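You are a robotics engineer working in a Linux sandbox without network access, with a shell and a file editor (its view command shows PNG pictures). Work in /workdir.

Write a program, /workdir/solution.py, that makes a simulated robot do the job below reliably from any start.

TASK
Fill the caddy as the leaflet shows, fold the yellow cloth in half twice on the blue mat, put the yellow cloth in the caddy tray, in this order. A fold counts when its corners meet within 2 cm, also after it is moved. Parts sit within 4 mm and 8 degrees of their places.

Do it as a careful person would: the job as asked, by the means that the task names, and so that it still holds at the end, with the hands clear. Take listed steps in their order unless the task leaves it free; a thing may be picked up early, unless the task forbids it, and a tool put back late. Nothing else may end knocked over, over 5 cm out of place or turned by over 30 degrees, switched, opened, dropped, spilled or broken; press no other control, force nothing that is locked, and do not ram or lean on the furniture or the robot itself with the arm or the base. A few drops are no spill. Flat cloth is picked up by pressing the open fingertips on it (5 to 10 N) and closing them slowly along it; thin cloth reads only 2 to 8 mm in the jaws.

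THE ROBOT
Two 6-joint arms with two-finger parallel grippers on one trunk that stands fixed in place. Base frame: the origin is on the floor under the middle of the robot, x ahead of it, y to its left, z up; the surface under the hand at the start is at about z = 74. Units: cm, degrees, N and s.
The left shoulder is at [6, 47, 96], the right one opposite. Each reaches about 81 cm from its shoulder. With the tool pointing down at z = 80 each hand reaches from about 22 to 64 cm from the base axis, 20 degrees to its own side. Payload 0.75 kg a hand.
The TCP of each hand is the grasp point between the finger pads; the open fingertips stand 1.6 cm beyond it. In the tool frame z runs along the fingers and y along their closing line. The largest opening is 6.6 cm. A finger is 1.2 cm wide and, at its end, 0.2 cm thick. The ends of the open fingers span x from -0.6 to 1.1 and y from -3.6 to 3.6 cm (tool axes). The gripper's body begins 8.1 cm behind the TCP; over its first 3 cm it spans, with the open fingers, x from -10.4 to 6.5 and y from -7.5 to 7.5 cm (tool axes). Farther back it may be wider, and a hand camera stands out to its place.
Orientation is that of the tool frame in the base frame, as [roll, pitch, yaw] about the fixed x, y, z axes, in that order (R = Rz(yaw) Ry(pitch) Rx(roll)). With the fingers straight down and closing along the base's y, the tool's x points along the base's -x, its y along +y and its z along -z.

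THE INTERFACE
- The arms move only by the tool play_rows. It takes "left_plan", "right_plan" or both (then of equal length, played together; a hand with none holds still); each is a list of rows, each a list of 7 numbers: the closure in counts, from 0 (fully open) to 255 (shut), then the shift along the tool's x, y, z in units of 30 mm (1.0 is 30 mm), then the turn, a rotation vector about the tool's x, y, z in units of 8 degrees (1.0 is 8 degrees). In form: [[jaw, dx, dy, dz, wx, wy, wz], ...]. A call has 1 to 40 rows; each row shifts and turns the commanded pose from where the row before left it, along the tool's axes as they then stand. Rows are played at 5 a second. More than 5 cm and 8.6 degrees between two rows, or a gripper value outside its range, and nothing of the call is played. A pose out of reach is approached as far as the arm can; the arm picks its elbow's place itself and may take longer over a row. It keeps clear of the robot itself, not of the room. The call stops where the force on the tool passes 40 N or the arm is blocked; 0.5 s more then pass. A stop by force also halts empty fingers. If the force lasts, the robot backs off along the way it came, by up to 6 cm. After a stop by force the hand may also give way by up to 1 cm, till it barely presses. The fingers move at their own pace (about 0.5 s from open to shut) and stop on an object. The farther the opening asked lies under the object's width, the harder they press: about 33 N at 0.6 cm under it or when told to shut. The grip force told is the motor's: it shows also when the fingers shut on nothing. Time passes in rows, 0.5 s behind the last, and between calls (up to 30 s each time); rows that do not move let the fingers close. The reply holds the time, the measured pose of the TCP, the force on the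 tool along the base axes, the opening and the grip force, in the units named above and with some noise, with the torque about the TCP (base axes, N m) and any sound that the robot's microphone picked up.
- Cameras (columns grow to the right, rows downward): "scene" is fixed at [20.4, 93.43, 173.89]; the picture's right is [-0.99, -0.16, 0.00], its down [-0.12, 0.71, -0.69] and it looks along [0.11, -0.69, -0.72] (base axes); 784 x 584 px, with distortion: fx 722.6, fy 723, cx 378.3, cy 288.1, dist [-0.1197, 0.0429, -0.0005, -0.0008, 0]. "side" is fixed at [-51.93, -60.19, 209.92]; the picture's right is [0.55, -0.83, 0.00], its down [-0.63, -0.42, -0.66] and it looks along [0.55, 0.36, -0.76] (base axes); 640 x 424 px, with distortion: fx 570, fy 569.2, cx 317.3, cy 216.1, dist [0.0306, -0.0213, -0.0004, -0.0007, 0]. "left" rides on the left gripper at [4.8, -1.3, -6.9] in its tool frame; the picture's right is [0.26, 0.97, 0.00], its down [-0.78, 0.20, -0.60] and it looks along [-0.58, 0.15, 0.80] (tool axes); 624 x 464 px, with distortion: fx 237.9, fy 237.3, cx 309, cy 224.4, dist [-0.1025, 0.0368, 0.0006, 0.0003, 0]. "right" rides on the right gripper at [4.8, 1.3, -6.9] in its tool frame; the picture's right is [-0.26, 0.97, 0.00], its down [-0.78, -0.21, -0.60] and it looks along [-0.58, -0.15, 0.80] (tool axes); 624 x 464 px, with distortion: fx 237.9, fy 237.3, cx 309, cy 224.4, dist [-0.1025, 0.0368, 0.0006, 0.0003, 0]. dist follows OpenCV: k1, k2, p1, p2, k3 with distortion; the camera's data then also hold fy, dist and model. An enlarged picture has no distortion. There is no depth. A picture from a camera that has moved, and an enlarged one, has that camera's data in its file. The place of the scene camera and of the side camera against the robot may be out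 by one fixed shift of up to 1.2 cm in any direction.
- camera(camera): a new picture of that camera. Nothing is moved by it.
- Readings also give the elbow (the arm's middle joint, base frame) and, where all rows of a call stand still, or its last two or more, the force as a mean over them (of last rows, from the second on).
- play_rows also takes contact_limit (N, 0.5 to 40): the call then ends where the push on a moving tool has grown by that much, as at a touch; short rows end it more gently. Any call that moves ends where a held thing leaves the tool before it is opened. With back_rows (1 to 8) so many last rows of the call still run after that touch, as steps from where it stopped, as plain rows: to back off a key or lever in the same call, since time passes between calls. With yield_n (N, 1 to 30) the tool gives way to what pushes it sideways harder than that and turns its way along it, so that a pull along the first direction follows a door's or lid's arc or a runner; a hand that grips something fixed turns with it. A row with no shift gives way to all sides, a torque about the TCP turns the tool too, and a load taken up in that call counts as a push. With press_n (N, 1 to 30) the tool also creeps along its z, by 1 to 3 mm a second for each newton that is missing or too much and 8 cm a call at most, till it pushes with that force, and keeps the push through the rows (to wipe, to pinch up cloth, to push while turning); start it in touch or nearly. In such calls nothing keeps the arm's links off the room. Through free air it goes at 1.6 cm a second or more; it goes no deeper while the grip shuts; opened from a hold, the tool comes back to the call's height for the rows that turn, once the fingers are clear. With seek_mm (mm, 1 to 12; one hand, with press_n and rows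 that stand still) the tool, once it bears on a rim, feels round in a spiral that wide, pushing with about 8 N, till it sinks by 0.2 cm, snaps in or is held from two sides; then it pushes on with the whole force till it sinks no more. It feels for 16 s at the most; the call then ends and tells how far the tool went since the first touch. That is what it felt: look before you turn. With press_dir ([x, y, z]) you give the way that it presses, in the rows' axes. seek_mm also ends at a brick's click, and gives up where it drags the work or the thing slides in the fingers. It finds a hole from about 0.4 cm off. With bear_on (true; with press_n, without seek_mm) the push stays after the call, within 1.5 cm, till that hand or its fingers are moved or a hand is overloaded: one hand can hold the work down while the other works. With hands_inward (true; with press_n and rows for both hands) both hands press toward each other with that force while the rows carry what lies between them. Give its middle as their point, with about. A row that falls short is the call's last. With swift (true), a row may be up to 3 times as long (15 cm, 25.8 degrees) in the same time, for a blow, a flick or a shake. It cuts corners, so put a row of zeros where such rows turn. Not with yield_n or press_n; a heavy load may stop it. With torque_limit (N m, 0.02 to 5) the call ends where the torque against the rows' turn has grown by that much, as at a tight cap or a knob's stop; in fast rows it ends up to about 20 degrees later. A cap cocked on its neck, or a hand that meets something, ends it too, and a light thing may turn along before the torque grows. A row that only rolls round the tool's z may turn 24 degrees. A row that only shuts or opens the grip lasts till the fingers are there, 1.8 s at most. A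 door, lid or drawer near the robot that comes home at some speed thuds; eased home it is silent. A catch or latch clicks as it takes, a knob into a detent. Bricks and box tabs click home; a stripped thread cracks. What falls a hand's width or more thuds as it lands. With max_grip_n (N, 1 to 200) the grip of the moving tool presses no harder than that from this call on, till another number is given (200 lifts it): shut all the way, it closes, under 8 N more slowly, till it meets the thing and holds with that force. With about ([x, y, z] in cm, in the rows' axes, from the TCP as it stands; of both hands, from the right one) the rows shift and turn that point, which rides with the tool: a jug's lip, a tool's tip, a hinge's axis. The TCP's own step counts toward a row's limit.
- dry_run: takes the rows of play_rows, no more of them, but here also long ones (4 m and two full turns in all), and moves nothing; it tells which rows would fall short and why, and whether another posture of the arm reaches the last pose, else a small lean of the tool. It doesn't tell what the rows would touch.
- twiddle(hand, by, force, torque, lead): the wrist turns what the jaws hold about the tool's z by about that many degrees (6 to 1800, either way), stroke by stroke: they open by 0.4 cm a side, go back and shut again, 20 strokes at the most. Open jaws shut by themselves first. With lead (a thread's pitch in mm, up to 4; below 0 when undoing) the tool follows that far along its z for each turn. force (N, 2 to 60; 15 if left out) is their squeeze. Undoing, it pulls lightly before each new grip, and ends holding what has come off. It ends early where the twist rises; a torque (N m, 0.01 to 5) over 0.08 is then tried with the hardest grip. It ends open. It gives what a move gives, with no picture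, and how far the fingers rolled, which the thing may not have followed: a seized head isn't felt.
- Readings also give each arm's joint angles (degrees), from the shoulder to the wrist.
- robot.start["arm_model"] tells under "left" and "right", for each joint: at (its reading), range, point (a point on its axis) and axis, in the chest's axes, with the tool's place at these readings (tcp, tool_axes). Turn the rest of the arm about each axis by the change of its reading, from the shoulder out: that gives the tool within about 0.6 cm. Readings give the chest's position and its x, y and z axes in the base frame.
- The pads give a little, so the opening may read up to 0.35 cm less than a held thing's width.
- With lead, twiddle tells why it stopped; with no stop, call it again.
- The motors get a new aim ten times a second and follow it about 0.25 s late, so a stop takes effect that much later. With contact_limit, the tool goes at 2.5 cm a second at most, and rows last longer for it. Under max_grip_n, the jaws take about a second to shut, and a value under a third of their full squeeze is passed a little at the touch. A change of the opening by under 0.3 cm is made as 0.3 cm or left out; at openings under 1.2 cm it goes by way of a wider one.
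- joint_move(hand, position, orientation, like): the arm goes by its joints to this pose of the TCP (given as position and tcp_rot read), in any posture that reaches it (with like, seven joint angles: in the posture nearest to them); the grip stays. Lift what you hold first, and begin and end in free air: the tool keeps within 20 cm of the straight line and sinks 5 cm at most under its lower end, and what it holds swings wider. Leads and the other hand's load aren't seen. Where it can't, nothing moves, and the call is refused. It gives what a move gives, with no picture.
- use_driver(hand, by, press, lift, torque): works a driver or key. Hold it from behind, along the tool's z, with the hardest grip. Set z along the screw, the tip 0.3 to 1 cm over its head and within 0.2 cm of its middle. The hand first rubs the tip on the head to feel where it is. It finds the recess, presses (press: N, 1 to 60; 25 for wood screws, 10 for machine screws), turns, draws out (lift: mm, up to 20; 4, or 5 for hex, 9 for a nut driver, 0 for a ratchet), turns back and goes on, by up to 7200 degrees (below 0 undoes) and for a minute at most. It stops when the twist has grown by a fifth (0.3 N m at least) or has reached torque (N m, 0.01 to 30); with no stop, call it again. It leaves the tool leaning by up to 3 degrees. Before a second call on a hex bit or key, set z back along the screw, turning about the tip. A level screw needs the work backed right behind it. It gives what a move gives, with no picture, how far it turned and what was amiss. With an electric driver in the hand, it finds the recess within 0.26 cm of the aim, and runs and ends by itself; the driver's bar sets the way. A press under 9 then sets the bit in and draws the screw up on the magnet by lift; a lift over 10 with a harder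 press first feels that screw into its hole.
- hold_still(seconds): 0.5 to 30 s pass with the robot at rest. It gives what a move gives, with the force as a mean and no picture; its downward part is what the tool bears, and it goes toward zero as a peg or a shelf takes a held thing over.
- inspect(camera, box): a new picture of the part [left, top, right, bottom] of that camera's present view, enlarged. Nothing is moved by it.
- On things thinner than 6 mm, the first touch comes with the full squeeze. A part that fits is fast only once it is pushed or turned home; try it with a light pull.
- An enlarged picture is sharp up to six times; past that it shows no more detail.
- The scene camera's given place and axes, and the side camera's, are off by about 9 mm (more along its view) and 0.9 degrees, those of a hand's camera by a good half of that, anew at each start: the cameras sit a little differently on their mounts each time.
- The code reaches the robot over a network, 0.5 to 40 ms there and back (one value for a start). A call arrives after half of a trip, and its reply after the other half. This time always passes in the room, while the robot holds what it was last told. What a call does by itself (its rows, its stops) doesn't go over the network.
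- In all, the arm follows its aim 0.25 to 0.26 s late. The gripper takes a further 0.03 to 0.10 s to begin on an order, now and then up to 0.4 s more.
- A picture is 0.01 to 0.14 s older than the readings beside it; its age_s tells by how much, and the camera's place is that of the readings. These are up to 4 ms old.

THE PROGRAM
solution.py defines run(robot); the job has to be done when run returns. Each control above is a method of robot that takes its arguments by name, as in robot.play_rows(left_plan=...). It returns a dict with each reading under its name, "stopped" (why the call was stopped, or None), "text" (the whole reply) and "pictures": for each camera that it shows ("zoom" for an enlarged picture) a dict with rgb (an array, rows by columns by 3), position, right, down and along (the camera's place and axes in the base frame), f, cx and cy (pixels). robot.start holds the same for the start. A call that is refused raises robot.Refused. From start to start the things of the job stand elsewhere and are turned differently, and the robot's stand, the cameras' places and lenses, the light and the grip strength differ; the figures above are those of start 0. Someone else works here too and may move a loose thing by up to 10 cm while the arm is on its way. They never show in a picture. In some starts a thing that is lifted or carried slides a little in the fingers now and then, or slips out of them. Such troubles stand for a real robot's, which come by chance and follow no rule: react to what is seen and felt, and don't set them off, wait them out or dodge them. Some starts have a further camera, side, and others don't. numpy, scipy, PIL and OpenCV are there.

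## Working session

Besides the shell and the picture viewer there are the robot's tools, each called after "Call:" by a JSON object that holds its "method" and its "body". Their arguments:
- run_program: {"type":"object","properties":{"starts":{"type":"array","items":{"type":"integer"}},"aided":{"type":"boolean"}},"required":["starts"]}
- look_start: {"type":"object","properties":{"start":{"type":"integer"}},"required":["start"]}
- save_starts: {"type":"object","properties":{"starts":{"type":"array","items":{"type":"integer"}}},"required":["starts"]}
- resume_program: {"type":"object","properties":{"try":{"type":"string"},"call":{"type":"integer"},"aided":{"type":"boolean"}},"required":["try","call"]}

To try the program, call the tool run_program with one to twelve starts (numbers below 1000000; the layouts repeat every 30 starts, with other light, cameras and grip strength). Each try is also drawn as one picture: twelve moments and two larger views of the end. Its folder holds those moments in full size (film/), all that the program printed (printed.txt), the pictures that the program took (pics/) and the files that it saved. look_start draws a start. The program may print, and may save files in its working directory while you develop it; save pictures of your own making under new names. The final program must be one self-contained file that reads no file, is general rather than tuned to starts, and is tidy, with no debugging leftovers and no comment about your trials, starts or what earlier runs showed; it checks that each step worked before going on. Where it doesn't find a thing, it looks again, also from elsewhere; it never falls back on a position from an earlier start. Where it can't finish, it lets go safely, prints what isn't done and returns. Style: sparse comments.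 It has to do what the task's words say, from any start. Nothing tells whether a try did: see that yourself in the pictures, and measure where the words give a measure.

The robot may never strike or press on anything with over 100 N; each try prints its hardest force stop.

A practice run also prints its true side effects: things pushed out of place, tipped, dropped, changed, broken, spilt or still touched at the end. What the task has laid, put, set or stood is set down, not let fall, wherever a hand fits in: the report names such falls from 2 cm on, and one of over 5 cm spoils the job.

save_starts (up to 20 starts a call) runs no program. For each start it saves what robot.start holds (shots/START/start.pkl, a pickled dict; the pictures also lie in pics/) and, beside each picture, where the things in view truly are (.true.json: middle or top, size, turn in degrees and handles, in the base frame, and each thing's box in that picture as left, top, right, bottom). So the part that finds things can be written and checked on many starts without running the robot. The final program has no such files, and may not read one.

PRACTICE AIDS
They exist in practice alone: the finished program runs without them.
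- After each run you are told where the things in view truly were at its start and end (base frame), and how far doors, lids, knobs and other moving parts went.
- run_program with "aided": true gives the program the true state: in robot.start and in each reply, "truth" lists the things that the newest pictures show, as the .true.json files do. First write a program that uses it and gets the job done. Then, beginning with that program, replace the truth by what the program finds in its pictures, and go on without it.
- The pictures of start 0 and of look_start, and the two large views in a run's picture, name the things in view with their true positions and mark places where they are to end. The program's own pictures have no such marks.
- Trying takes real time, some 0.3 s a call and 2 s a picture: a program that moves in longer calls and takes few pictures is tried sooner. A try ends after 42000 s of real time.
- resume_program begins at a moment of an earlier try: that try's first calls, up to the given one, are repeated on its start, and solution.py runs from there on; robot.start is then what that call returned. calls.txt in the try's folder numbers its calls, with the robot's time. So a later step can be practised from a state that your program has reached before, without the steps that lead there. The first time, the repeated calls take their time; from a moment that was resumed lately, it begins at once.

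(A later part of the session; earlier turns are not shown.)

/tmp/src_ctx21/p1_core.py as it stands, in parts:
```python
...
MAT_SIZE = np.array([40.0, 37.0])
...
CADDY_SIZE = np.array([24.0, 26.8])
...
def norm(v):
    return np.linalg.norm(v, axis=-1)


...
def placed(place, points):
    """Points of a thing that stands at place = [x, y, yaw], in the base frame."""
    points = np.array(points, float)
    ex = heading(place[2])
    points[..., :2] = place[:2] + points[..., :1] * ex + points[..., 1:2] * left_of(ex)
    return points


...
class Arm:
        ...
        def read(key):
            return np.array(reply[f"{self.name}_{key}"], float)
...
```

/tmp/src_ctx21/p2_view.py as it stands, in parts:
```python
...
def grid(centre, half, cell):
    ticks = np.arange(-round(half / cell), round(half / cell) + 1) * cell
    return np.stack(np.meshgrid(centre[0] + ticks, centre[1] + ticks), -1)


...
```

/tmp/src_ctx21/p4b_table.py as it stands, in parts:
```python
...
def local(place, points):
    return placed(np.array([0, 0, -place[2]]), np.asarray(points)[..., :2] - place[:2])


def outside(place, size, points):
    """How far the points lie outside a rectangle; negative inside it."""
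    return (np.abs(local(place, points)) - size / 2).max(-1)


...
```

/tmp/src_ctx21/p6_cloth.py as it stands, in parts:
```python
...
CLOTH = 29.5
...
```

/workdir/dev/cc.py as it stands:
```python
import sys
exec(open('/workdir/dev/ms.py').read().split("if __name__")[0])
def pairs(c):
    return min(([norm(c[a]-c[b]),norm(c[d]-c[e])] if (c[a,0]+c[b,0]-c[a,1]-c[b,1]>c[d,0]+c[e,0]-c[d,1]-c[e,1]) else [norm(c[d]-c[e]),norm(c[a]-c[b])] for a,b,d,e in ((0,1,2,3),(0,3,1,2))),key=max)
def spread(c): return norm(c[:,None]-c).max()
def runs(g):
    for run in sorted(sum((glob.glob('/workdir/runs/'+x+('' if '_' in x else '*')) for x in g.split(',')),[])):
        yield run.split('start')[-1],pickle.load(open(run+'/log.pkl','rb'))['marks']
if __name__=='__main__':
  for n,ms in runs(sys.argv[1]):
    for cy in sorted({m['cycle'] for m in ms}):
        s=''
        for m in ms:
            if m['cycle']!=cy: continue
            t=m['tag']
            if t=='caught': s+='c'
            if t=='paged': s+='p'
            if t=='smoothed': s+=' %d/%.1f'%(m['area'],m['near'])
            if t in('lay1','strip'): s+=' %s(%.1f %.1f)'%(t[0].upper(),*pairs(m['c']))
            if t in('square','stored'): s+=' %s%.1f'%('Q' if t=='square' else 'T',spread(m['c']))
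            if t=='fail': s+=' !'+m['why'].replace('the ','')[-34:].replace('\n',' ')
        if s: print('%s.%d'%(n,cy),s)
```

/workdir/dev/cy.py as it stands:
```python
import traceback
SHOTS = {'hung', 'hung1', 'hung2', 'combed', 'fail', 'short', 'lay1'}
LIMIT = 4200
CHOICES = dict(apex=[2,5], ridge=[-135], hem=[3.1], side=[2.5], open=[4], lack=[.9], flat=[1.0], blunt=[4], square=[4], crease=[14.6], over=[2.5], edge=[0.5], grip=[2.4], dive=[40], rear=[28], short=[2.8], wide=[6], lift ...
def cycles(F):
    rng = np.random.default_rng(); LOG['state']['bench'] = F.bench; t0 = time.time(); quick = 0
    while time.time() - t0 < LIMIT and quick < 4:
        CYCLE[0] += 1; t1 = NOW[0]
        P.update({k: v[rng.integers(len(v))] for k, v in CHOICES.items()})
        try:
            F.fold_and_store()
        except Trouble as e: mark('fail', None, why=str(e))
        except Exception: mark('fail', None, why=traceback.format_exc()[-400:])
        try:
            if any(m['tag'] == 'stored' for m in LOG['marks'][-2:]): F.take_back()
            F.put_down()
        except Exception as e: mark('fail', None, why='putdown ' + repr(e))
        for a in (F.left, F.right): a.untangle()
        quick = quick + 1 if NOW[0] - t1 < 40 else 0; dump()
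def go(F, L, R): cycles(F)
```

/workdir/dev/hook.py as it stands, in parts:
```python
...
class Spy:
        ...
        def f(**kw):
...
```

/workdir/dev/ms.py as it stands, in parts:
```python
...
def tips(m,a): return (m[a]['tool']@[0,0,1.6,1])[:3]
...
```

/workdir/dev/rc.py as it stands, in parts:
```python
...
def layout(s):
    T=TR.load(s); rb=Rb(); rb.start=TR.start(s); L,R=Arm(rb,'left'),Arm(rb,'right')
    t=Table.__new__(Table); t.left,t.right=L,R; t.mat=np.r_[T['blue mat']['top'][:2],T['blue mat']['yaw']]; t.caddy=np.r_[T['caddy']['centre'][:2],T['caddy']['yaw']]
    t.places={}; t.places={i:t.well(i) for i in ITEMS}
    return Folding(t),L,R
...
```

View /workdir/view/a.png

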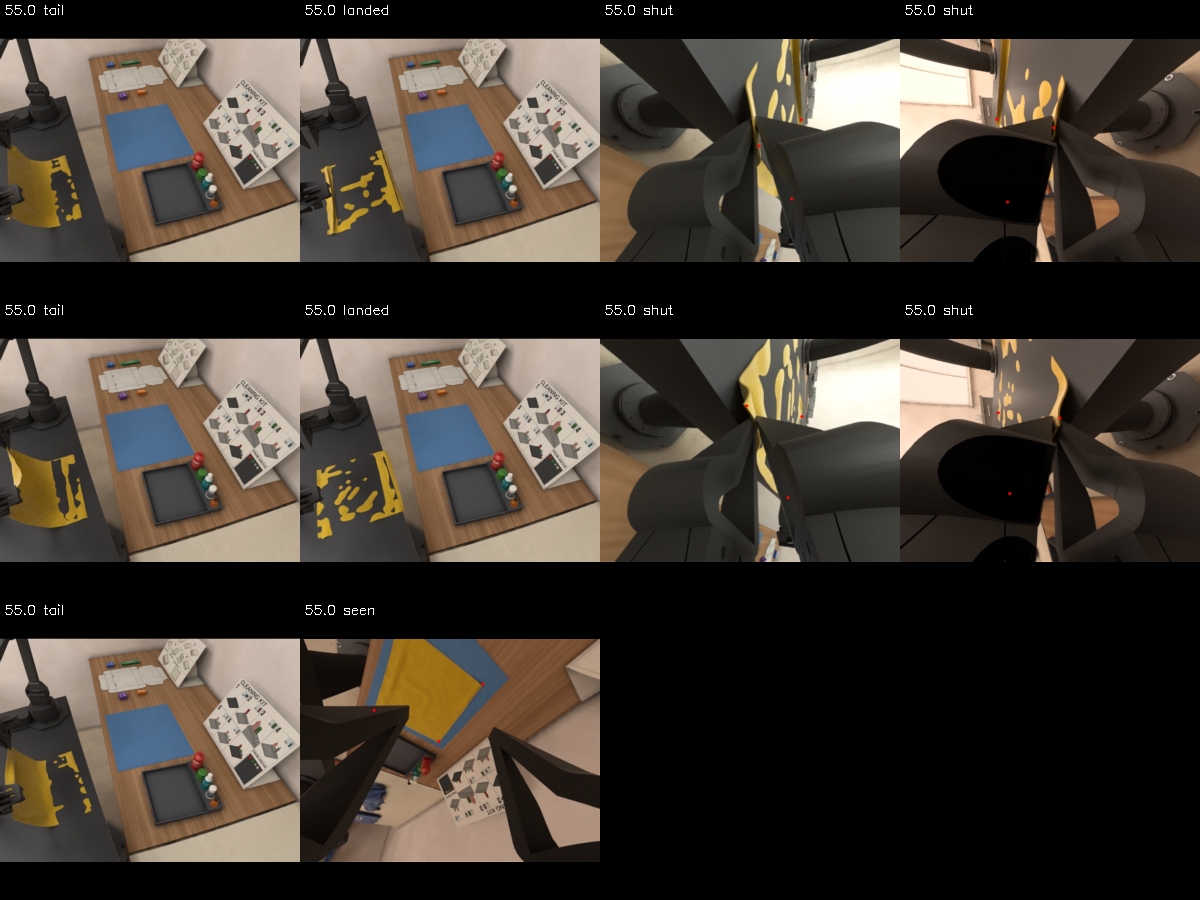

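```bash
cd /workdir
sed -n 1,14p dev/rc.py; cat > dev/bn.py <<'E'
exec(open('/workdir/dev/rc.py').read().split("if __name__")[0])
for n in range(30):
    F,L,R=layout(n); mat,caddy=F.table.mat,F.table.caddy; best=[]
    spots=grid(mat[:2]-CLOTH/2,24,1.0).reshape(-1,1,2); body=grid((14.75,14.75),14.75,2.95).reshape(-1,2)
    for yaw in range(-45,25,3):
        at=lambda p: spots+placed(np.array([0,0,yaw]),p)
        b=at(body); ok=(norm(at([(14.6,-12.6)])-R.shoulder[:2])[:,0]<58.3)&(outside(caddy,CADDY_SIZE,b).min(1)>1.5)&(local(mat,b)[...,1].min(1)>-18.5-7)&(at([(-10,0),(-10,29.5)])[...,0].min(1)>17.5)&(norm(at([(14.6,26.5)])-L.shoulder[:2])[:,0]<62)
        off=(outside(mat,MAT_SIZE,b)>0).mean(1)+9*~ok+abs(yaw)/1000; best.append((off.min(),*spots[off.argmin(),0],yaw))
    o,*p=min(best); p=np.array(p)
    print(n,mat.round().astype(int),'off %.2f'%o,p.round().astype(int),'far %.0f'%norm(placed(p,[31,2.4])-R.shoulder[:2]),end=' | ' if n%2==0 else '\n')
E
python3 dev/bn.py
```

```text
exec(open('/workdir/dev/off.py').read())
exec(open('/workdir/dev/cy.py').read()); P={k:v[0] for k,v in CHOICES.items()}
def mark(*a,**k): pass
def layout(s):
    T=TR.load(s); rb=Rb(); rb.start=TR.start(s); L,R=Arm(rb,'left'),Arm(rb,'right')
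    t=Table.__new__(Table); t.left,t.right=L,R; t.mat=np.r_[T['blue mat']['top'][:2],T['blue mat']['yaw']]; t.caddy=np.r_[T['caddy']['centre'][:2],T['caddy']['yaw']]
    t.places={}; t.places={i:t.well(i) for i in ITEMS}
    return Folding(t),L,R
def tilt(f):
    try: return '%2.0f'%norm(list(f().values())[0][3:5])
    except Trouble: return 'XX'
if __name__=='__main__':
  for s in range(30):
    F,L,R=layout(s); at=lambda x,y:F.at(x,y)[:2]; o=''
0 [  50   18 -100] off 0.00 [35  1  0] far 78 | 1 [ 48  18 -76] off 0.00 [33  1  0] far 77
2 [ 42  21 -94] off 0.00 [28  3  0] far 74 | 3 [ 48  20 -87] off 0.00 [31  1  0] far 76
4 [ 41  38 -82] off 9.00 [25 20  0] far 85 | 5 [ 49  17 -78] off 0.00 [34  0  0] far 77
6 [ 39  30 -76] off 9.00 [25 13  0] far 80 | 7 [ 43  18 -77] off 0.00 [28  1  0] far 73
8 [  46   36 -100] off 9.00 [31 20  0] far 89 | 9 [ 46  23 -98] off 0.00 [29  5  0] far 77
10 [ 48  34 -94] off 9.00 [30 16  0] far 85 | 11 [ 56  25 -95] off 0.05 [ 35  11 -15] far 80
12 [ 49  23 -77] off 0.01 [33  7 -3] far 80 | 13 [ 41  15 -80] off 0.01 [31 -5  6] far 73
14 [ 38  21 -79] off 0.06 [29  4  3] far 77 | 15 [ 42  21 -85] off 0.00 [28  3  0] far 75
16 [ 51  19 -97] off 0.00 [34  1  0] far 78 | 17 [ 43  24 -82] off 0.00 [28  6  0] far 77
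18 [ 43  25 -85] off 0.00 [28  6  0] far 77 | 19 [ 49  20 -77] off 0.00 [34  3  0] far 79
20 [ 46   4 -86] off 0.00 [ 29 -15   0] far 64 | 21 [ 42  31 -87] off 0.03 [28 11  0] far 80
22 [  50   21 -102] off 0.00 [34  5  0] far 80 | 23 [ 40  13 -80] off 0.02 [28 -4  0] far 70
24 [ 40  25 -89] off 0.00 [28  6  0] far 77 | 25 [ 50  24 -98] off 0.00 [34  6  0] far 80
26 [  52   20 -103] off 0.00 [36  3 -3] far 80 | 27 [ 40  26 -82] off 0.02 [28  8  0] far 78
28 [  59   29 -101] off 0.35 [ 31  13 -12] far 79 | 29 [ 35  23 -77] off 0.16 [28  7  0] far 78
```

```bash
cd /workdir && cat > dev/pg.py <<'E'
import sys
exec(open('/workdir/dev/cc.py').read().split("if __name__=='__main__':\n  for n")[0])
A={0:[],1:[]}
for n,ms in runs(sys.argv[1]):
    for m in ms:
        if m['tag']=='pinched': q=m
        if m['tag']=='trail': t=m
        if m['tag']=='paged':
            d=np.sort(norm(m['c']-tips(m,'left'))); A[int(d[1]<10)].append('%g/%.1f/%.1f'%(m['P']['apex'],q['opening'],q['gap'][0]))
for k in A: print('double' if k else 'single',*sorted(A[k]))
E
python3 dev/pg.py 125; cat src/p4b_table.py | sed -n 1,80p; grep -n "def \|^class " src/p2_view.py src/p3_survey.py
```

```text
single 2/2.8/1.4 2/2.8/1.6 2/2.8/1.7 2/2.8/1.8 2/2.8/1.9 2/2.8/1.9 2/2.8/1.9 2/2.8/2.0 2/2.8/2.0 2/2.8/2.0 2/2.8/2.2 2/2.8/2.3 2/2.8/2.5 2/2.8/7.5 2/2.8/7.7 2/2.8/8.0 2/2.8/8.2 2/3.1/2.0 2/3.1/2.2 2/3.1/2.3 2/3.1/2.3 2/3.1/2.6 2/3.1/6.9 2/3.4/1.9 5/2.8/1.3 5/2.8/1.7 5/2.8/1.7 5/2.8/1.7 5/2.8/1.9 5/2.8/1.9 5/2.8/2.0 5/2.8/2.2 5/2.8/2.3 5/2.8/6.6 5/2.8/6.7 5/2.8/6.7 5/2.8/7.7 5/3.1/1.8 5/3.1/1.9 5/3.1/2.0 5/3.1/2.0 5/3.1/2.2 5/3.1/2.3 5/3.1/2.3 5/3.4/2.5
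double 2/2.8/3.8 2/3.1/4.2 5/3.1/1.9 5/3.1/2.7 5/3.1/3.2 5/3.1/3.6 5/3.1/4.2 5/3.4/2.6 5/3.8/3.5


# ---------------------------------------------------------------- room for the hands

def block(*spans):
    ticks = [np.linspace(low, high, int((high - low) / 1.7) + 2) for low, high in spans]
    return np.stack(np.meshgrid(*ticks), -1).reshape(-1, 3)


HAND_BODY = np.concatenate([block((-1.9, 2.4), (-7.5, 7.5), (-9.8, -7)), block((3, 6.7), (-2.4, 2.4), (-9.3, -7)),
                            block((-3.6, 2.5), (-3, 3), (-22, -10)), block((-10.6, -4), (-2.4, 2.4), (-14, -9.7))])


def hand_points(opening):
    fingers = [(x * min(0.6 + 0.42 * d, 2.8), side * (opening / 2 + y * np.clip(0.55 * d - 0.2, 0.2, 2.5)), 1.6 - d)
               for d in np.arange(0, 8.5, 0.9) for x in (-1, 0, 1) for y in (0, 1) for side in (-1, 1)]
    return np.concatenate([fingers, HAND_BODY])


def backed(tool, distance):
    return np.r_[tool[:3] - distance * pose_frame(tool)[:3, 2], tool[3:]]


def local(place, points):
    return placed(np.array([0, 0, -place[2]]), np.asarray(points)[..., :2] - place[:2])


def outside(place, size, points):
    """How far the points lie outside a rectangle; negative inside it."""
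    return (np.abs(local(place, points)) - size / 2).max(-1)


class Table:
    """Where things stand, and how much room they leave a hand."""

    def __init__(self, survey):
        self.left, self.right = survey.arms
        self.mat, self.caddy, self.places = survey.mat, survey.caddy, {}
        for item in ITEMS:
            spots = self.ground(self.caddy, 42)
            sure, place = find_standing(survey.views, item, spots[spots[:, 2] == TABLE])
            if sure > 0.35:
                self.places[item] = place

    def well(self, item):
        return Place(placed(self.caddy, [item.well, WELL_ROW, FLOOR]), UP)

    def move_caddy(self, caddy):
        seated = [item for item, place in self.places.items() if norm(place.foot - self.well(item).foot) < 0.1]
        self.caddy = caddy
        self.places.update({item: self.well(item) for item in seated})

    def ground(self, near, span):
        """Spots on the table and in the tray."""
        spots = grid(near, span, 0.4).reshape(-1, 2)
        within = outside(self.caddy, CADDY_SIZE, spots) < 0
        free = ~within | (local(self.caddy, spots)[:, 1] < WELL_ROW - 3)
        return at_height(spots, np.where(within, FLOOR, TABLE))[free & (spots[:, 0] > STAND_FRONT) | ~free.any()]

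    def room(self, arm, tool, hand, item=None):
        """Least distance from these points of the hand, and from the forearm, to all but the item."""
        matrix = pose_frame(tool)
        wrist = backed(tool, arm.HAND)[:3]
        forearm = wrist + np.outer(range(0, 25, 3), unit(arm.shoulder - wrist)) - [0, 0, 4]
        points = np.concatenate([hand @ matrix[:3, :3].T + matrix[:3, 3], forearm])
        xy, z = points[:, :2], points[:, 2]
        back, off = local(self.caddy, xy)[:, 1], outside(self.caddy, CADDY_SIZE, xy)
        top = np.where(norm(points - tool[:3]) > 6, z - TABLE, np.inf)
        stand = np.maximum(xy[:, 0] - STAND_FRONT - 1, z - STAND_TOP - 2)
        leaflet = np.maximum(19 + 0.5 * (z - TABLE) - back, z - 101)
        walls = np.maximum(np.abs(off + 0.25) - 0.25, z - WALL_TOP)
        wells = np.max([off, WELL_ROW - 3 - back, z - RIM], 0) + 0.7
        items = []
        for other, (foot, axis) in self.places.items():
            aside, along = norm(np.cross(points - foot, axis)), (points - foot) @ axis
            items += [np.max([aside - width / 2, along - height, -along], 0) for width, height
                      in ((other.width, other.shoulder), (other.cap_width, other.height)) if other is not item]
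        return np.min([top, stand, leaflet, walls, wells, *items])
src/p2_view.py:4:def sample(image, pixels):
src/p2_view.py:12:def disc(radius):
src/p2_view.py:17:def grid(centre, half, cell):
src/p2_view.py:22:class View:
src/p2_view.py:25:    def __init__(self, arm, picture):
src/p2_view.py:37:    def rgb(self):
src/p2_view.py:41:    def frame(self):
src/p2_view.py:44:    def project(self, points, camera=None):
src/p2_view.py:53:    def rays(self, pixels):
src/p2_view.py:61:    def on_level(self, pixels, z):
src/p2_view.py:66:    def shows(self, pixels, margin=2):
src/p2_view.py:69:    def mask(self, colour):
src/p2_view.py:74:    def classify(self, colour):
src/p2_view.py:91:    def tint(self, colour):
src/p2_view.py:97:def look(arm):
src/p2_view.py:101:def magnify(view, point, radius):
src/p2_view.py:109:def facing(point, distance, spin, lean=(0, 0)):
src/p3_survey.py:7:def balance_colours(views):
src/p3_survey.py:14:def find_rectangle(views, colour, size, yaws, near=(50, 0), span=75):
src/p3_survey.py:29:def border(size):
src/p3_survey.py:36:def edge_marks(view, thing, colour, place, points, outward, span):
src/p3_survey.py:53:def mat_marks(view, mat, span):
src/p3_survey.py:58:def silhouette(view, caddy):
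src/p3_survey.py:64:def wall_marks(view, caddy, span):
src/p3_survey.py:68:def ring(item, count=16):
src/p3_survey.py:72:def find_caddy(view):
src/p3_survey.py:94:def rim_marks(view, caddy, span, items=ITEMS):
src/p3_survey.py:117:def mark_misfit(points, cameras, rays, normals):
src/p3_survey.py:123:def seek_caddy(views, near):
src/p3_survey.py:137:def track_caddy(view, caddy):
src/p3_survey.py:146:        def misfit(place):
src/p3_survey.py:153:class Survey:
src/p3_survey.py:160:    def __init__(self, arms):
src/p3_survey.py:164:    def tour(self, arm, sights):
src/p3_survey.py:174:    def add(self, view):
src/p3_survey.py:185:    def refine(self):
src/p3_survey.py:191:    def fit(self):
src/p3_survey.py:204:        def misfit(x):
src/p3_survey.py:224:def within_reach(arm, tool):
src/p3_survey.py:230:def travel(arm, tool):
src/p3_survey.py:237:def park(arm):
src/p3_survey.py:243:def survey_table(robot, left, right):
src/p3_survey.py:258:    def near_mat(*spots):
src/p3_survey.py:261:    def wells():
```

```bash
cd /workdir && grep -n "def draw_caddy" -A32 src/p5_caddy.py; grep -n "draw_caddy" -B6 -A6 src/p5_caddy.py | sed -n 14,50p; cat > dev/bn.py <<'E'
exec(open('/workdir/dev/rc.py').read().split("if __name__")[0])
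for n in (4,6,8,10,11,21,28,29,27):
    F,L,R=layout(n); mat,caddy=F.table.mat,F.table.caddy; best=[]
    spots=grid(mat[:2]-CLOTH/2,24,.5).reshape(-1,1,2); body=grid((14.75,14.75),14.75,2.95).reshape(-1,2)
    for yaw in range(-45,25,3):
        at=lambda p: spots+placed(np.array([0,0,yaw]),p)
        b=at(body); ok=(outside(caddy,CADDY_SIZE,b).min(1)>1.5)&(local(mat,b)[...,1].min(1)>-18.5-6)&(at([(-10,0),(-10,29.5)])[...,0].min(1)>17.5)
        w=norm(at([(14.6,-12.6)])-R.shoulder[:2])[:,0]; f=norm(at([(31,2.4)])-R.shoulder[:2])[:,0]
        off=np.maximum(w-58.3,f-80)+99*~ok; i=off.argmin(); best.append((off.min(),w[i]-58.3,f[i]-80,*spots[i,0],yaw))
    print(n,caddy.round(),np.round(min(best)[1:],1))
E
python3 dev/bn.py; python3 dev/mont.py view/a.png 2 0.7 shots/4/pics/000_scene.png shots/8/pics/000_scene.png shots/6/pics/000_scene.png shots/10/pics/000_scene.png
```

```text
227:    def draw_caddy(self):
228-        """Draw the caddy a little nearer if a well is at the end of the arms' reach."""
229-        arm, caddy, well = self.right, self.table.caddy, self.table.well(ITEMS[0]).foot
230-        if min(norm(well - hand.shoulder * [1, 1, 0] - FLOOR * UP) for hand in (self.left, arm)) < 75.8:
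231-            return
232-        way = -min(norm(well[:2] - arm.shoulder[:2]) - 74.8, 3.4) * arm.outward(well)
233-        options = [rolled(placed(caddy, [u, v, TABLE + 0.9]), caddy[2] + yaw, tilt) for tilt in (0, 20, -20)
234-                   for u, v, yaw in ((8, -13.1, 180), (11.7, -9, 90), (5, -13.1, 180), (11.7, -5, 90), (2, -13.1, 180))]
235-        tool = max(options, key=lambda t: arm.reaches(t) * min(
236-            1, *(self.table.room(arm, shifted(t, w, 2 * norm(w) / norm(way)), hand_points(2.8)) for w in (0 * way, way))))
237-        park(self.left)
238-        arm.opening = 2.8
239-        travel(arm, shifted(tool, z=3))
240-        arm.settle(tool, 0.3, 3, height=0.25)
241-        arm.jaws(0, rows=3)
242-        mark('wall', arm, gap=arm.gap, way=way, tool=tool)  # dev
243-        arm.move(shifted(arm.pose, way), step=0.4, wait=1)
244-        arm.jaws(2.0)
245-        arm.move(shifted(arm.pose, z=6), step=2)
246-
247-    def fill(self):
248-        self.draw_caddy()
249-        for item in ITEMS:
250-            for _ in range(8):
251-                if norm(self.locate(item).foot - self.table.well(item).foot) < 0.1:
252-                    break
253-                self.fetch(item)
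254-            else:
255-                raise Trouble(f"the {item.name} is not in its well")
--
242-        mark('wall', arm, gap=arm.gap, way=way, tool=tool)  # dev
243-        arm.move(shifted(arm.pose, way), step=0.4, wait=1)
244-        arm.jaws(2.0)
245-        arm.move(shifted(arm.pose, z=6), step=2)
246-
247-    def fill(self):
248:        self.draw_caddy()
249-        for item in ITEMS:
250-            for _ in range(8):
251-                if norm(self.locate(item).foot - self.table.well(item).foot) < 0.1:
252-                    break
253-                self.fetch(item)
254-            else:
4 [ 51.   4. -82.] [ 5.7  5.8 27.8 18.2  0. ]
6 [ 53.  -3. -76.] [ 0.6  0.9 27.6 12.   0. ]
8 [  45.    1. -100.] [  2.5   1.3  27.8  19.2 -12. ]
10 [ 51.  -1. -94.] [ 1.4  1.1 27.4 15.6 -6. ]
11 [ 58. -10. -95.] [-4.  -3.9 30.2  7.8 -9. ]
21 [ 49.  -4. -87.] [-0.8 -0.4 27.6 10.2  0. ]
28 [  58.   -6. -101.] [  0.1  -0.3  31.6  13.4 -12. ]
29 [ 48. -10. -77.] [-3.5 -3.5 27.4  9.4 -6. ]
27 [ 49.  -8. -82.] [ -2.9  -4.1  27.2  14.2 -15. ]
```

View /workdir/view/a.png

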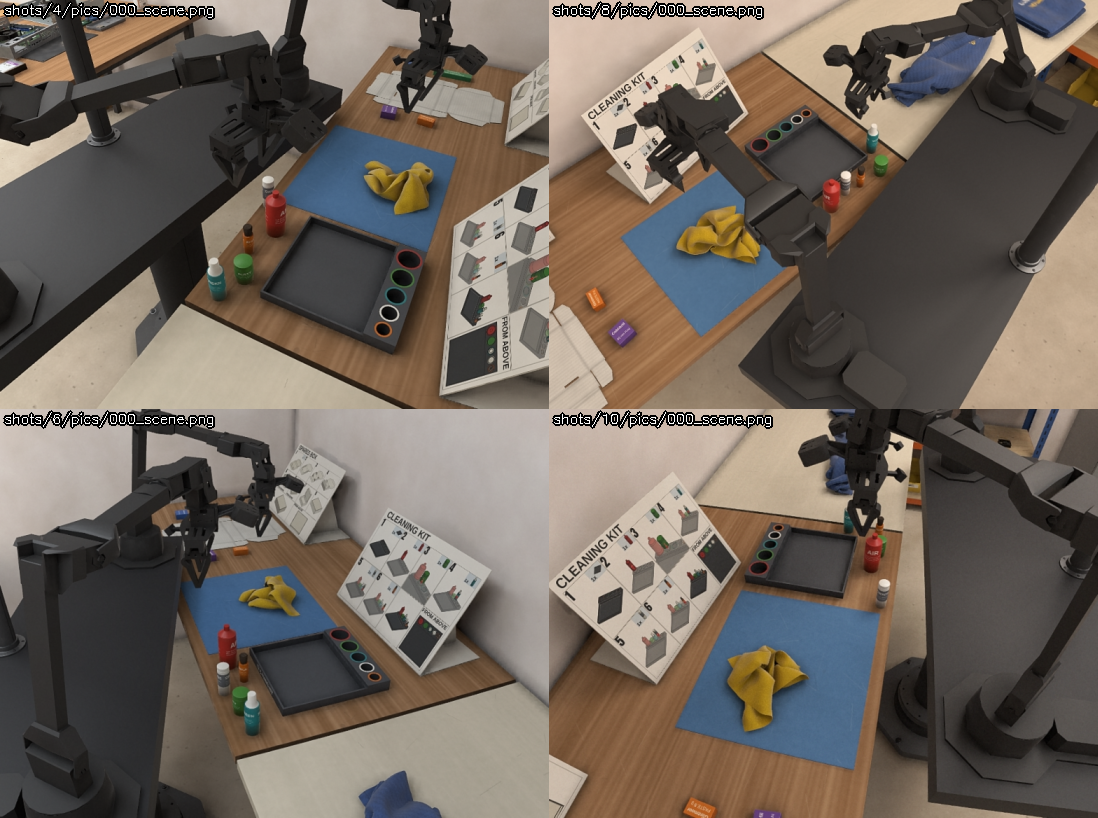

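```bash
cd /workdir && sed -n 1,95p src/p5_caddy.py; sed -n 123,151p src/p3_survey.py; sed -n 224,242p src/p3_survey.py
```

```text
# ---------------------------------------------------------------- filling the caddy

def gripping(point, yaw, tilt):
    """The pose that has the point between its fingertips, with a level closing line."""
    return shifted(pose(point, point[2], yaw, tilt * heading(yaw)), -0.4 * np.sin(np.radians(tilt)) * heading(yaw))


def grips(arm, item, place, tilt):
    """The poses that hold the item at this place with the fingers tilted so far from its axis."""
    point = place.foot + max(4.6, item.shoulder - 1.8) * place.axis
    if place.axis[2]:
        turns = sorted(range(-140, 141, 10), key=abs) if abs(tilt) < 70 else ()
        return [gripping(point, bearing(arm.outward(point)) + turn, tilt) for turn in turns]
    side = 1 if tilt > 0 else -1
    cos, sin = heading(tilt - 90 * side)
    if cos < 0.69:
        return []
    tool = gripping(point, bearing(side * place.axis), tilt - 90 * side)
    return [arm.unwound(backed(tool, max(TIP - (item.width / 2 - 0.25 - 0.6 * abs(sin)) / cos, 0)))]


def footed(tool, foot, point):
    """The pose, moved so that the held item's foot is at the point."""
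    return np.r_[point - pose_frame(tool)[:3, :3] @ foot, tool[3:]]


Grasp = namedtuple("Grasp", "room arm tilt take")


class Filling:
    def __init__(self, table):
        self.table, self.left, self.right, self.places = table, table.left, table.right, table.places

    def overview(self, arm, point, distance=30):
        """Look at the point from three sides, and measure the caddy's place anew."""
        park(self.left if arm is self.right else self.right)
        arm.opening, ahead, views = arm.OPEN, arm.outward(point), []
        for side in (1, 0, -1):
            stances = [raised(facing(at_height(point, TABLE + 3), distance, bearing(ahead) + 35 * side,
                                     tilt * ahead - 8 * side * left_of(ahead)), CLEAR) for tilt in range(10, 51, 5)]
            travel(arm, next((s for s in stances if arm.reaches(s, 57)), within_reach(arm, stances[4])))
            views.append(look(arm))
        old = self.table.caddy  # dev
        rough = seek_caddy(views, self.table.caddy)
        fits = [fit for view in views if (fit := track_caddy(view, rough)) is not None]
        if fits:
            self.table.move_caddy(np.median(fits, 0))
        mark('overview', None, fits=len(fits), moved=self.table.caddy - old)  # dev
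        return views

    def identify(self, views, item, near):
        well, spots = self.table.well(item), self.table.ground(near, 22)
        around = grid(well.foot, 2, 0.4).reshape(-1, 2)
        seated = find_standing(views, item, at_height(around[norm(around - well.foot[:2]) < 0.7], FLOOR))[0]
        perched, on_rim = find_standing(views, item, at_height(around, RIM))
        standing = max((seated, well), (0.8 * perched, on_rim), find_standing(views, item, spots), key=first)
        options = [(sure * sharpness(views, item, place), place)
                   for sure, place in (standing, find_lying(views, item, spots)) if sure > 0.3]
        place = max(options, key=first)[1] if options else None
        mark('identify', None, item=item.name, kind='?' if place is None else 'W' if place is well else 'R' if place is on_rim else 'S' if place.axis[2] else 'L', place=np.r_[place] if place else np.zeros(6), true=where(item))  # dev
        return place

    def locate(self, item):
        """Look for the item where it was last, then all round the caddy."""
        last = [self.places[item].foot[:2]] if item in self.places else []
        for near in last + list(placed(self.table.caddy, [(0, -14), (20, -10), (0, 10), (-22, -8)])):
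            arm = self.right if norm(near - self.right.shoulder[:2]) < norm(near - self.left.shoulder[:2]) + 10 else self.left
            place = self.identify(self.overview(arm, near), item, near)
            if place is not None:
                self.places[item] = place
                return place
        raise Trouble(f"the {item.name} was not found")

    def best_grip(self, arm, item, places, tilt, spare=0.5, wanted=0.9):
        """The room that the best pose for one of these places leaves, with the pose and the place."""
        hand, best = hand_points(min(item.width + spare, arm.OPEN)), (-9, None, None)
        for place in places:
            for rank, tool in enumerate(grips(arm, item, place, tilt)):
                if best[0] < wanted - rank / 120 and arm.stretch(tool) < 59.8:
                    path = [backed(tool, distance) for distance in (0, 3, 6, 10)]
                    if arm.reaches(tool, 59.8) and arm.reaches(path[-1], 59.8):
                        room = min(wanted, *(self.table.room(arm, p, hand, item) for p in path))
                        best = max(best, (room - rank / 120, tool, place), key=first)
        return best

    def plan(self, item, targets, steepest, least):
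        source = self.places[item]
        best = Grasp(-0.65, None, 0, None)
        for tilt in sorted(range(0 if source.axis[2] else -steepest, steepest + 1, 4), key=abs):
            for arm in (self.right, self.left):
                if best.room < 0.9 - abs(tilt) / 200 and grips(arm, item, source, tilt):
                    room = self.best_grip(arm, item, targets, tilt)[0]
                    if room - abs(tilt) / 200 > best.room:
def seek_caddy(views, near):
    """Rough place of the caddy from its dark outline on the wood, in case it has been moved."""
    spots, yaws = at_height(grid(near, 13, 1.0).reshape(-1, 1, 2), 0), near[2] + np.arange(-28, 29, 2)
    scores = np.zeros((len(yaws), len(spots)))
    for view, (row, yaw) in product(views, enumerate(yaws)):
        points, outward = silhouette(view, near)
        gap = at_height(heading(outward), 0)
        dark, wood = (sample(view.mask(colour), view.project(spots + placed(np.array([0, 0, yaw]), line[::3])))
                      for colour, line in (("dark", points - gap), ("wood", points + gap)))
        scores[row] += (dark * wood).sum(1)
    rows, columns = np.nonzero(scores >= 0.9 * scores.max())
    return at_height(spots[columns, 0], yaws[rows]).mean(0)


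def track_caddy(view, caddy):
    """The caddy's place, measured anew near the given one, or None."""
    camera = view.frame
    for span in (12, 4):
        marks = wall_marks(view, caddy, span), rim_marks(view, caddy, span)
        points, rays, normals = (np.concatenate(part) for part in list(zip(*marks))[2:])
        if len(points) < 25:
            return None

        def misfit(place):
            return mark_misfit(placed(place, points), camera[None].repeat(len(points), 0), rays, normals)

        caddy, covariance = robust_fit(misfit, caddy, caddy, (1, 1, 3), 0.4)
    return caddy if np.median(np.abs(misfit(caddy))) < 1 and np.trace(covariance) < 0.1 else None

def within_reach(arm, tool):
    """The pose, drawn toward the shoulder or pushed from it as far as the arm needs."""
    options = (shifted(tool, way * size * arm.outward(tool)) for size in range(60) for way in (-1, 1))
    return next((option for option in options if arm.reaches(option, 57)), tool)


def travel(arm, tool):
    """Go there over the top of everything on the table."""
    arm.untangle()
    if arm.move(raised(arm.pose, CLEAR), raised(tool, CLEAR), tool, wait=1):
        raise Trouble(f"the {arm.name} arm was stopped on its way")


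def park(arm):
    rest = pose((30, 48 * arm.side), 106, 0)
    if norm(arm.pose[:3] - rest[:3]) > 4:
        travel(arm, rest)
```

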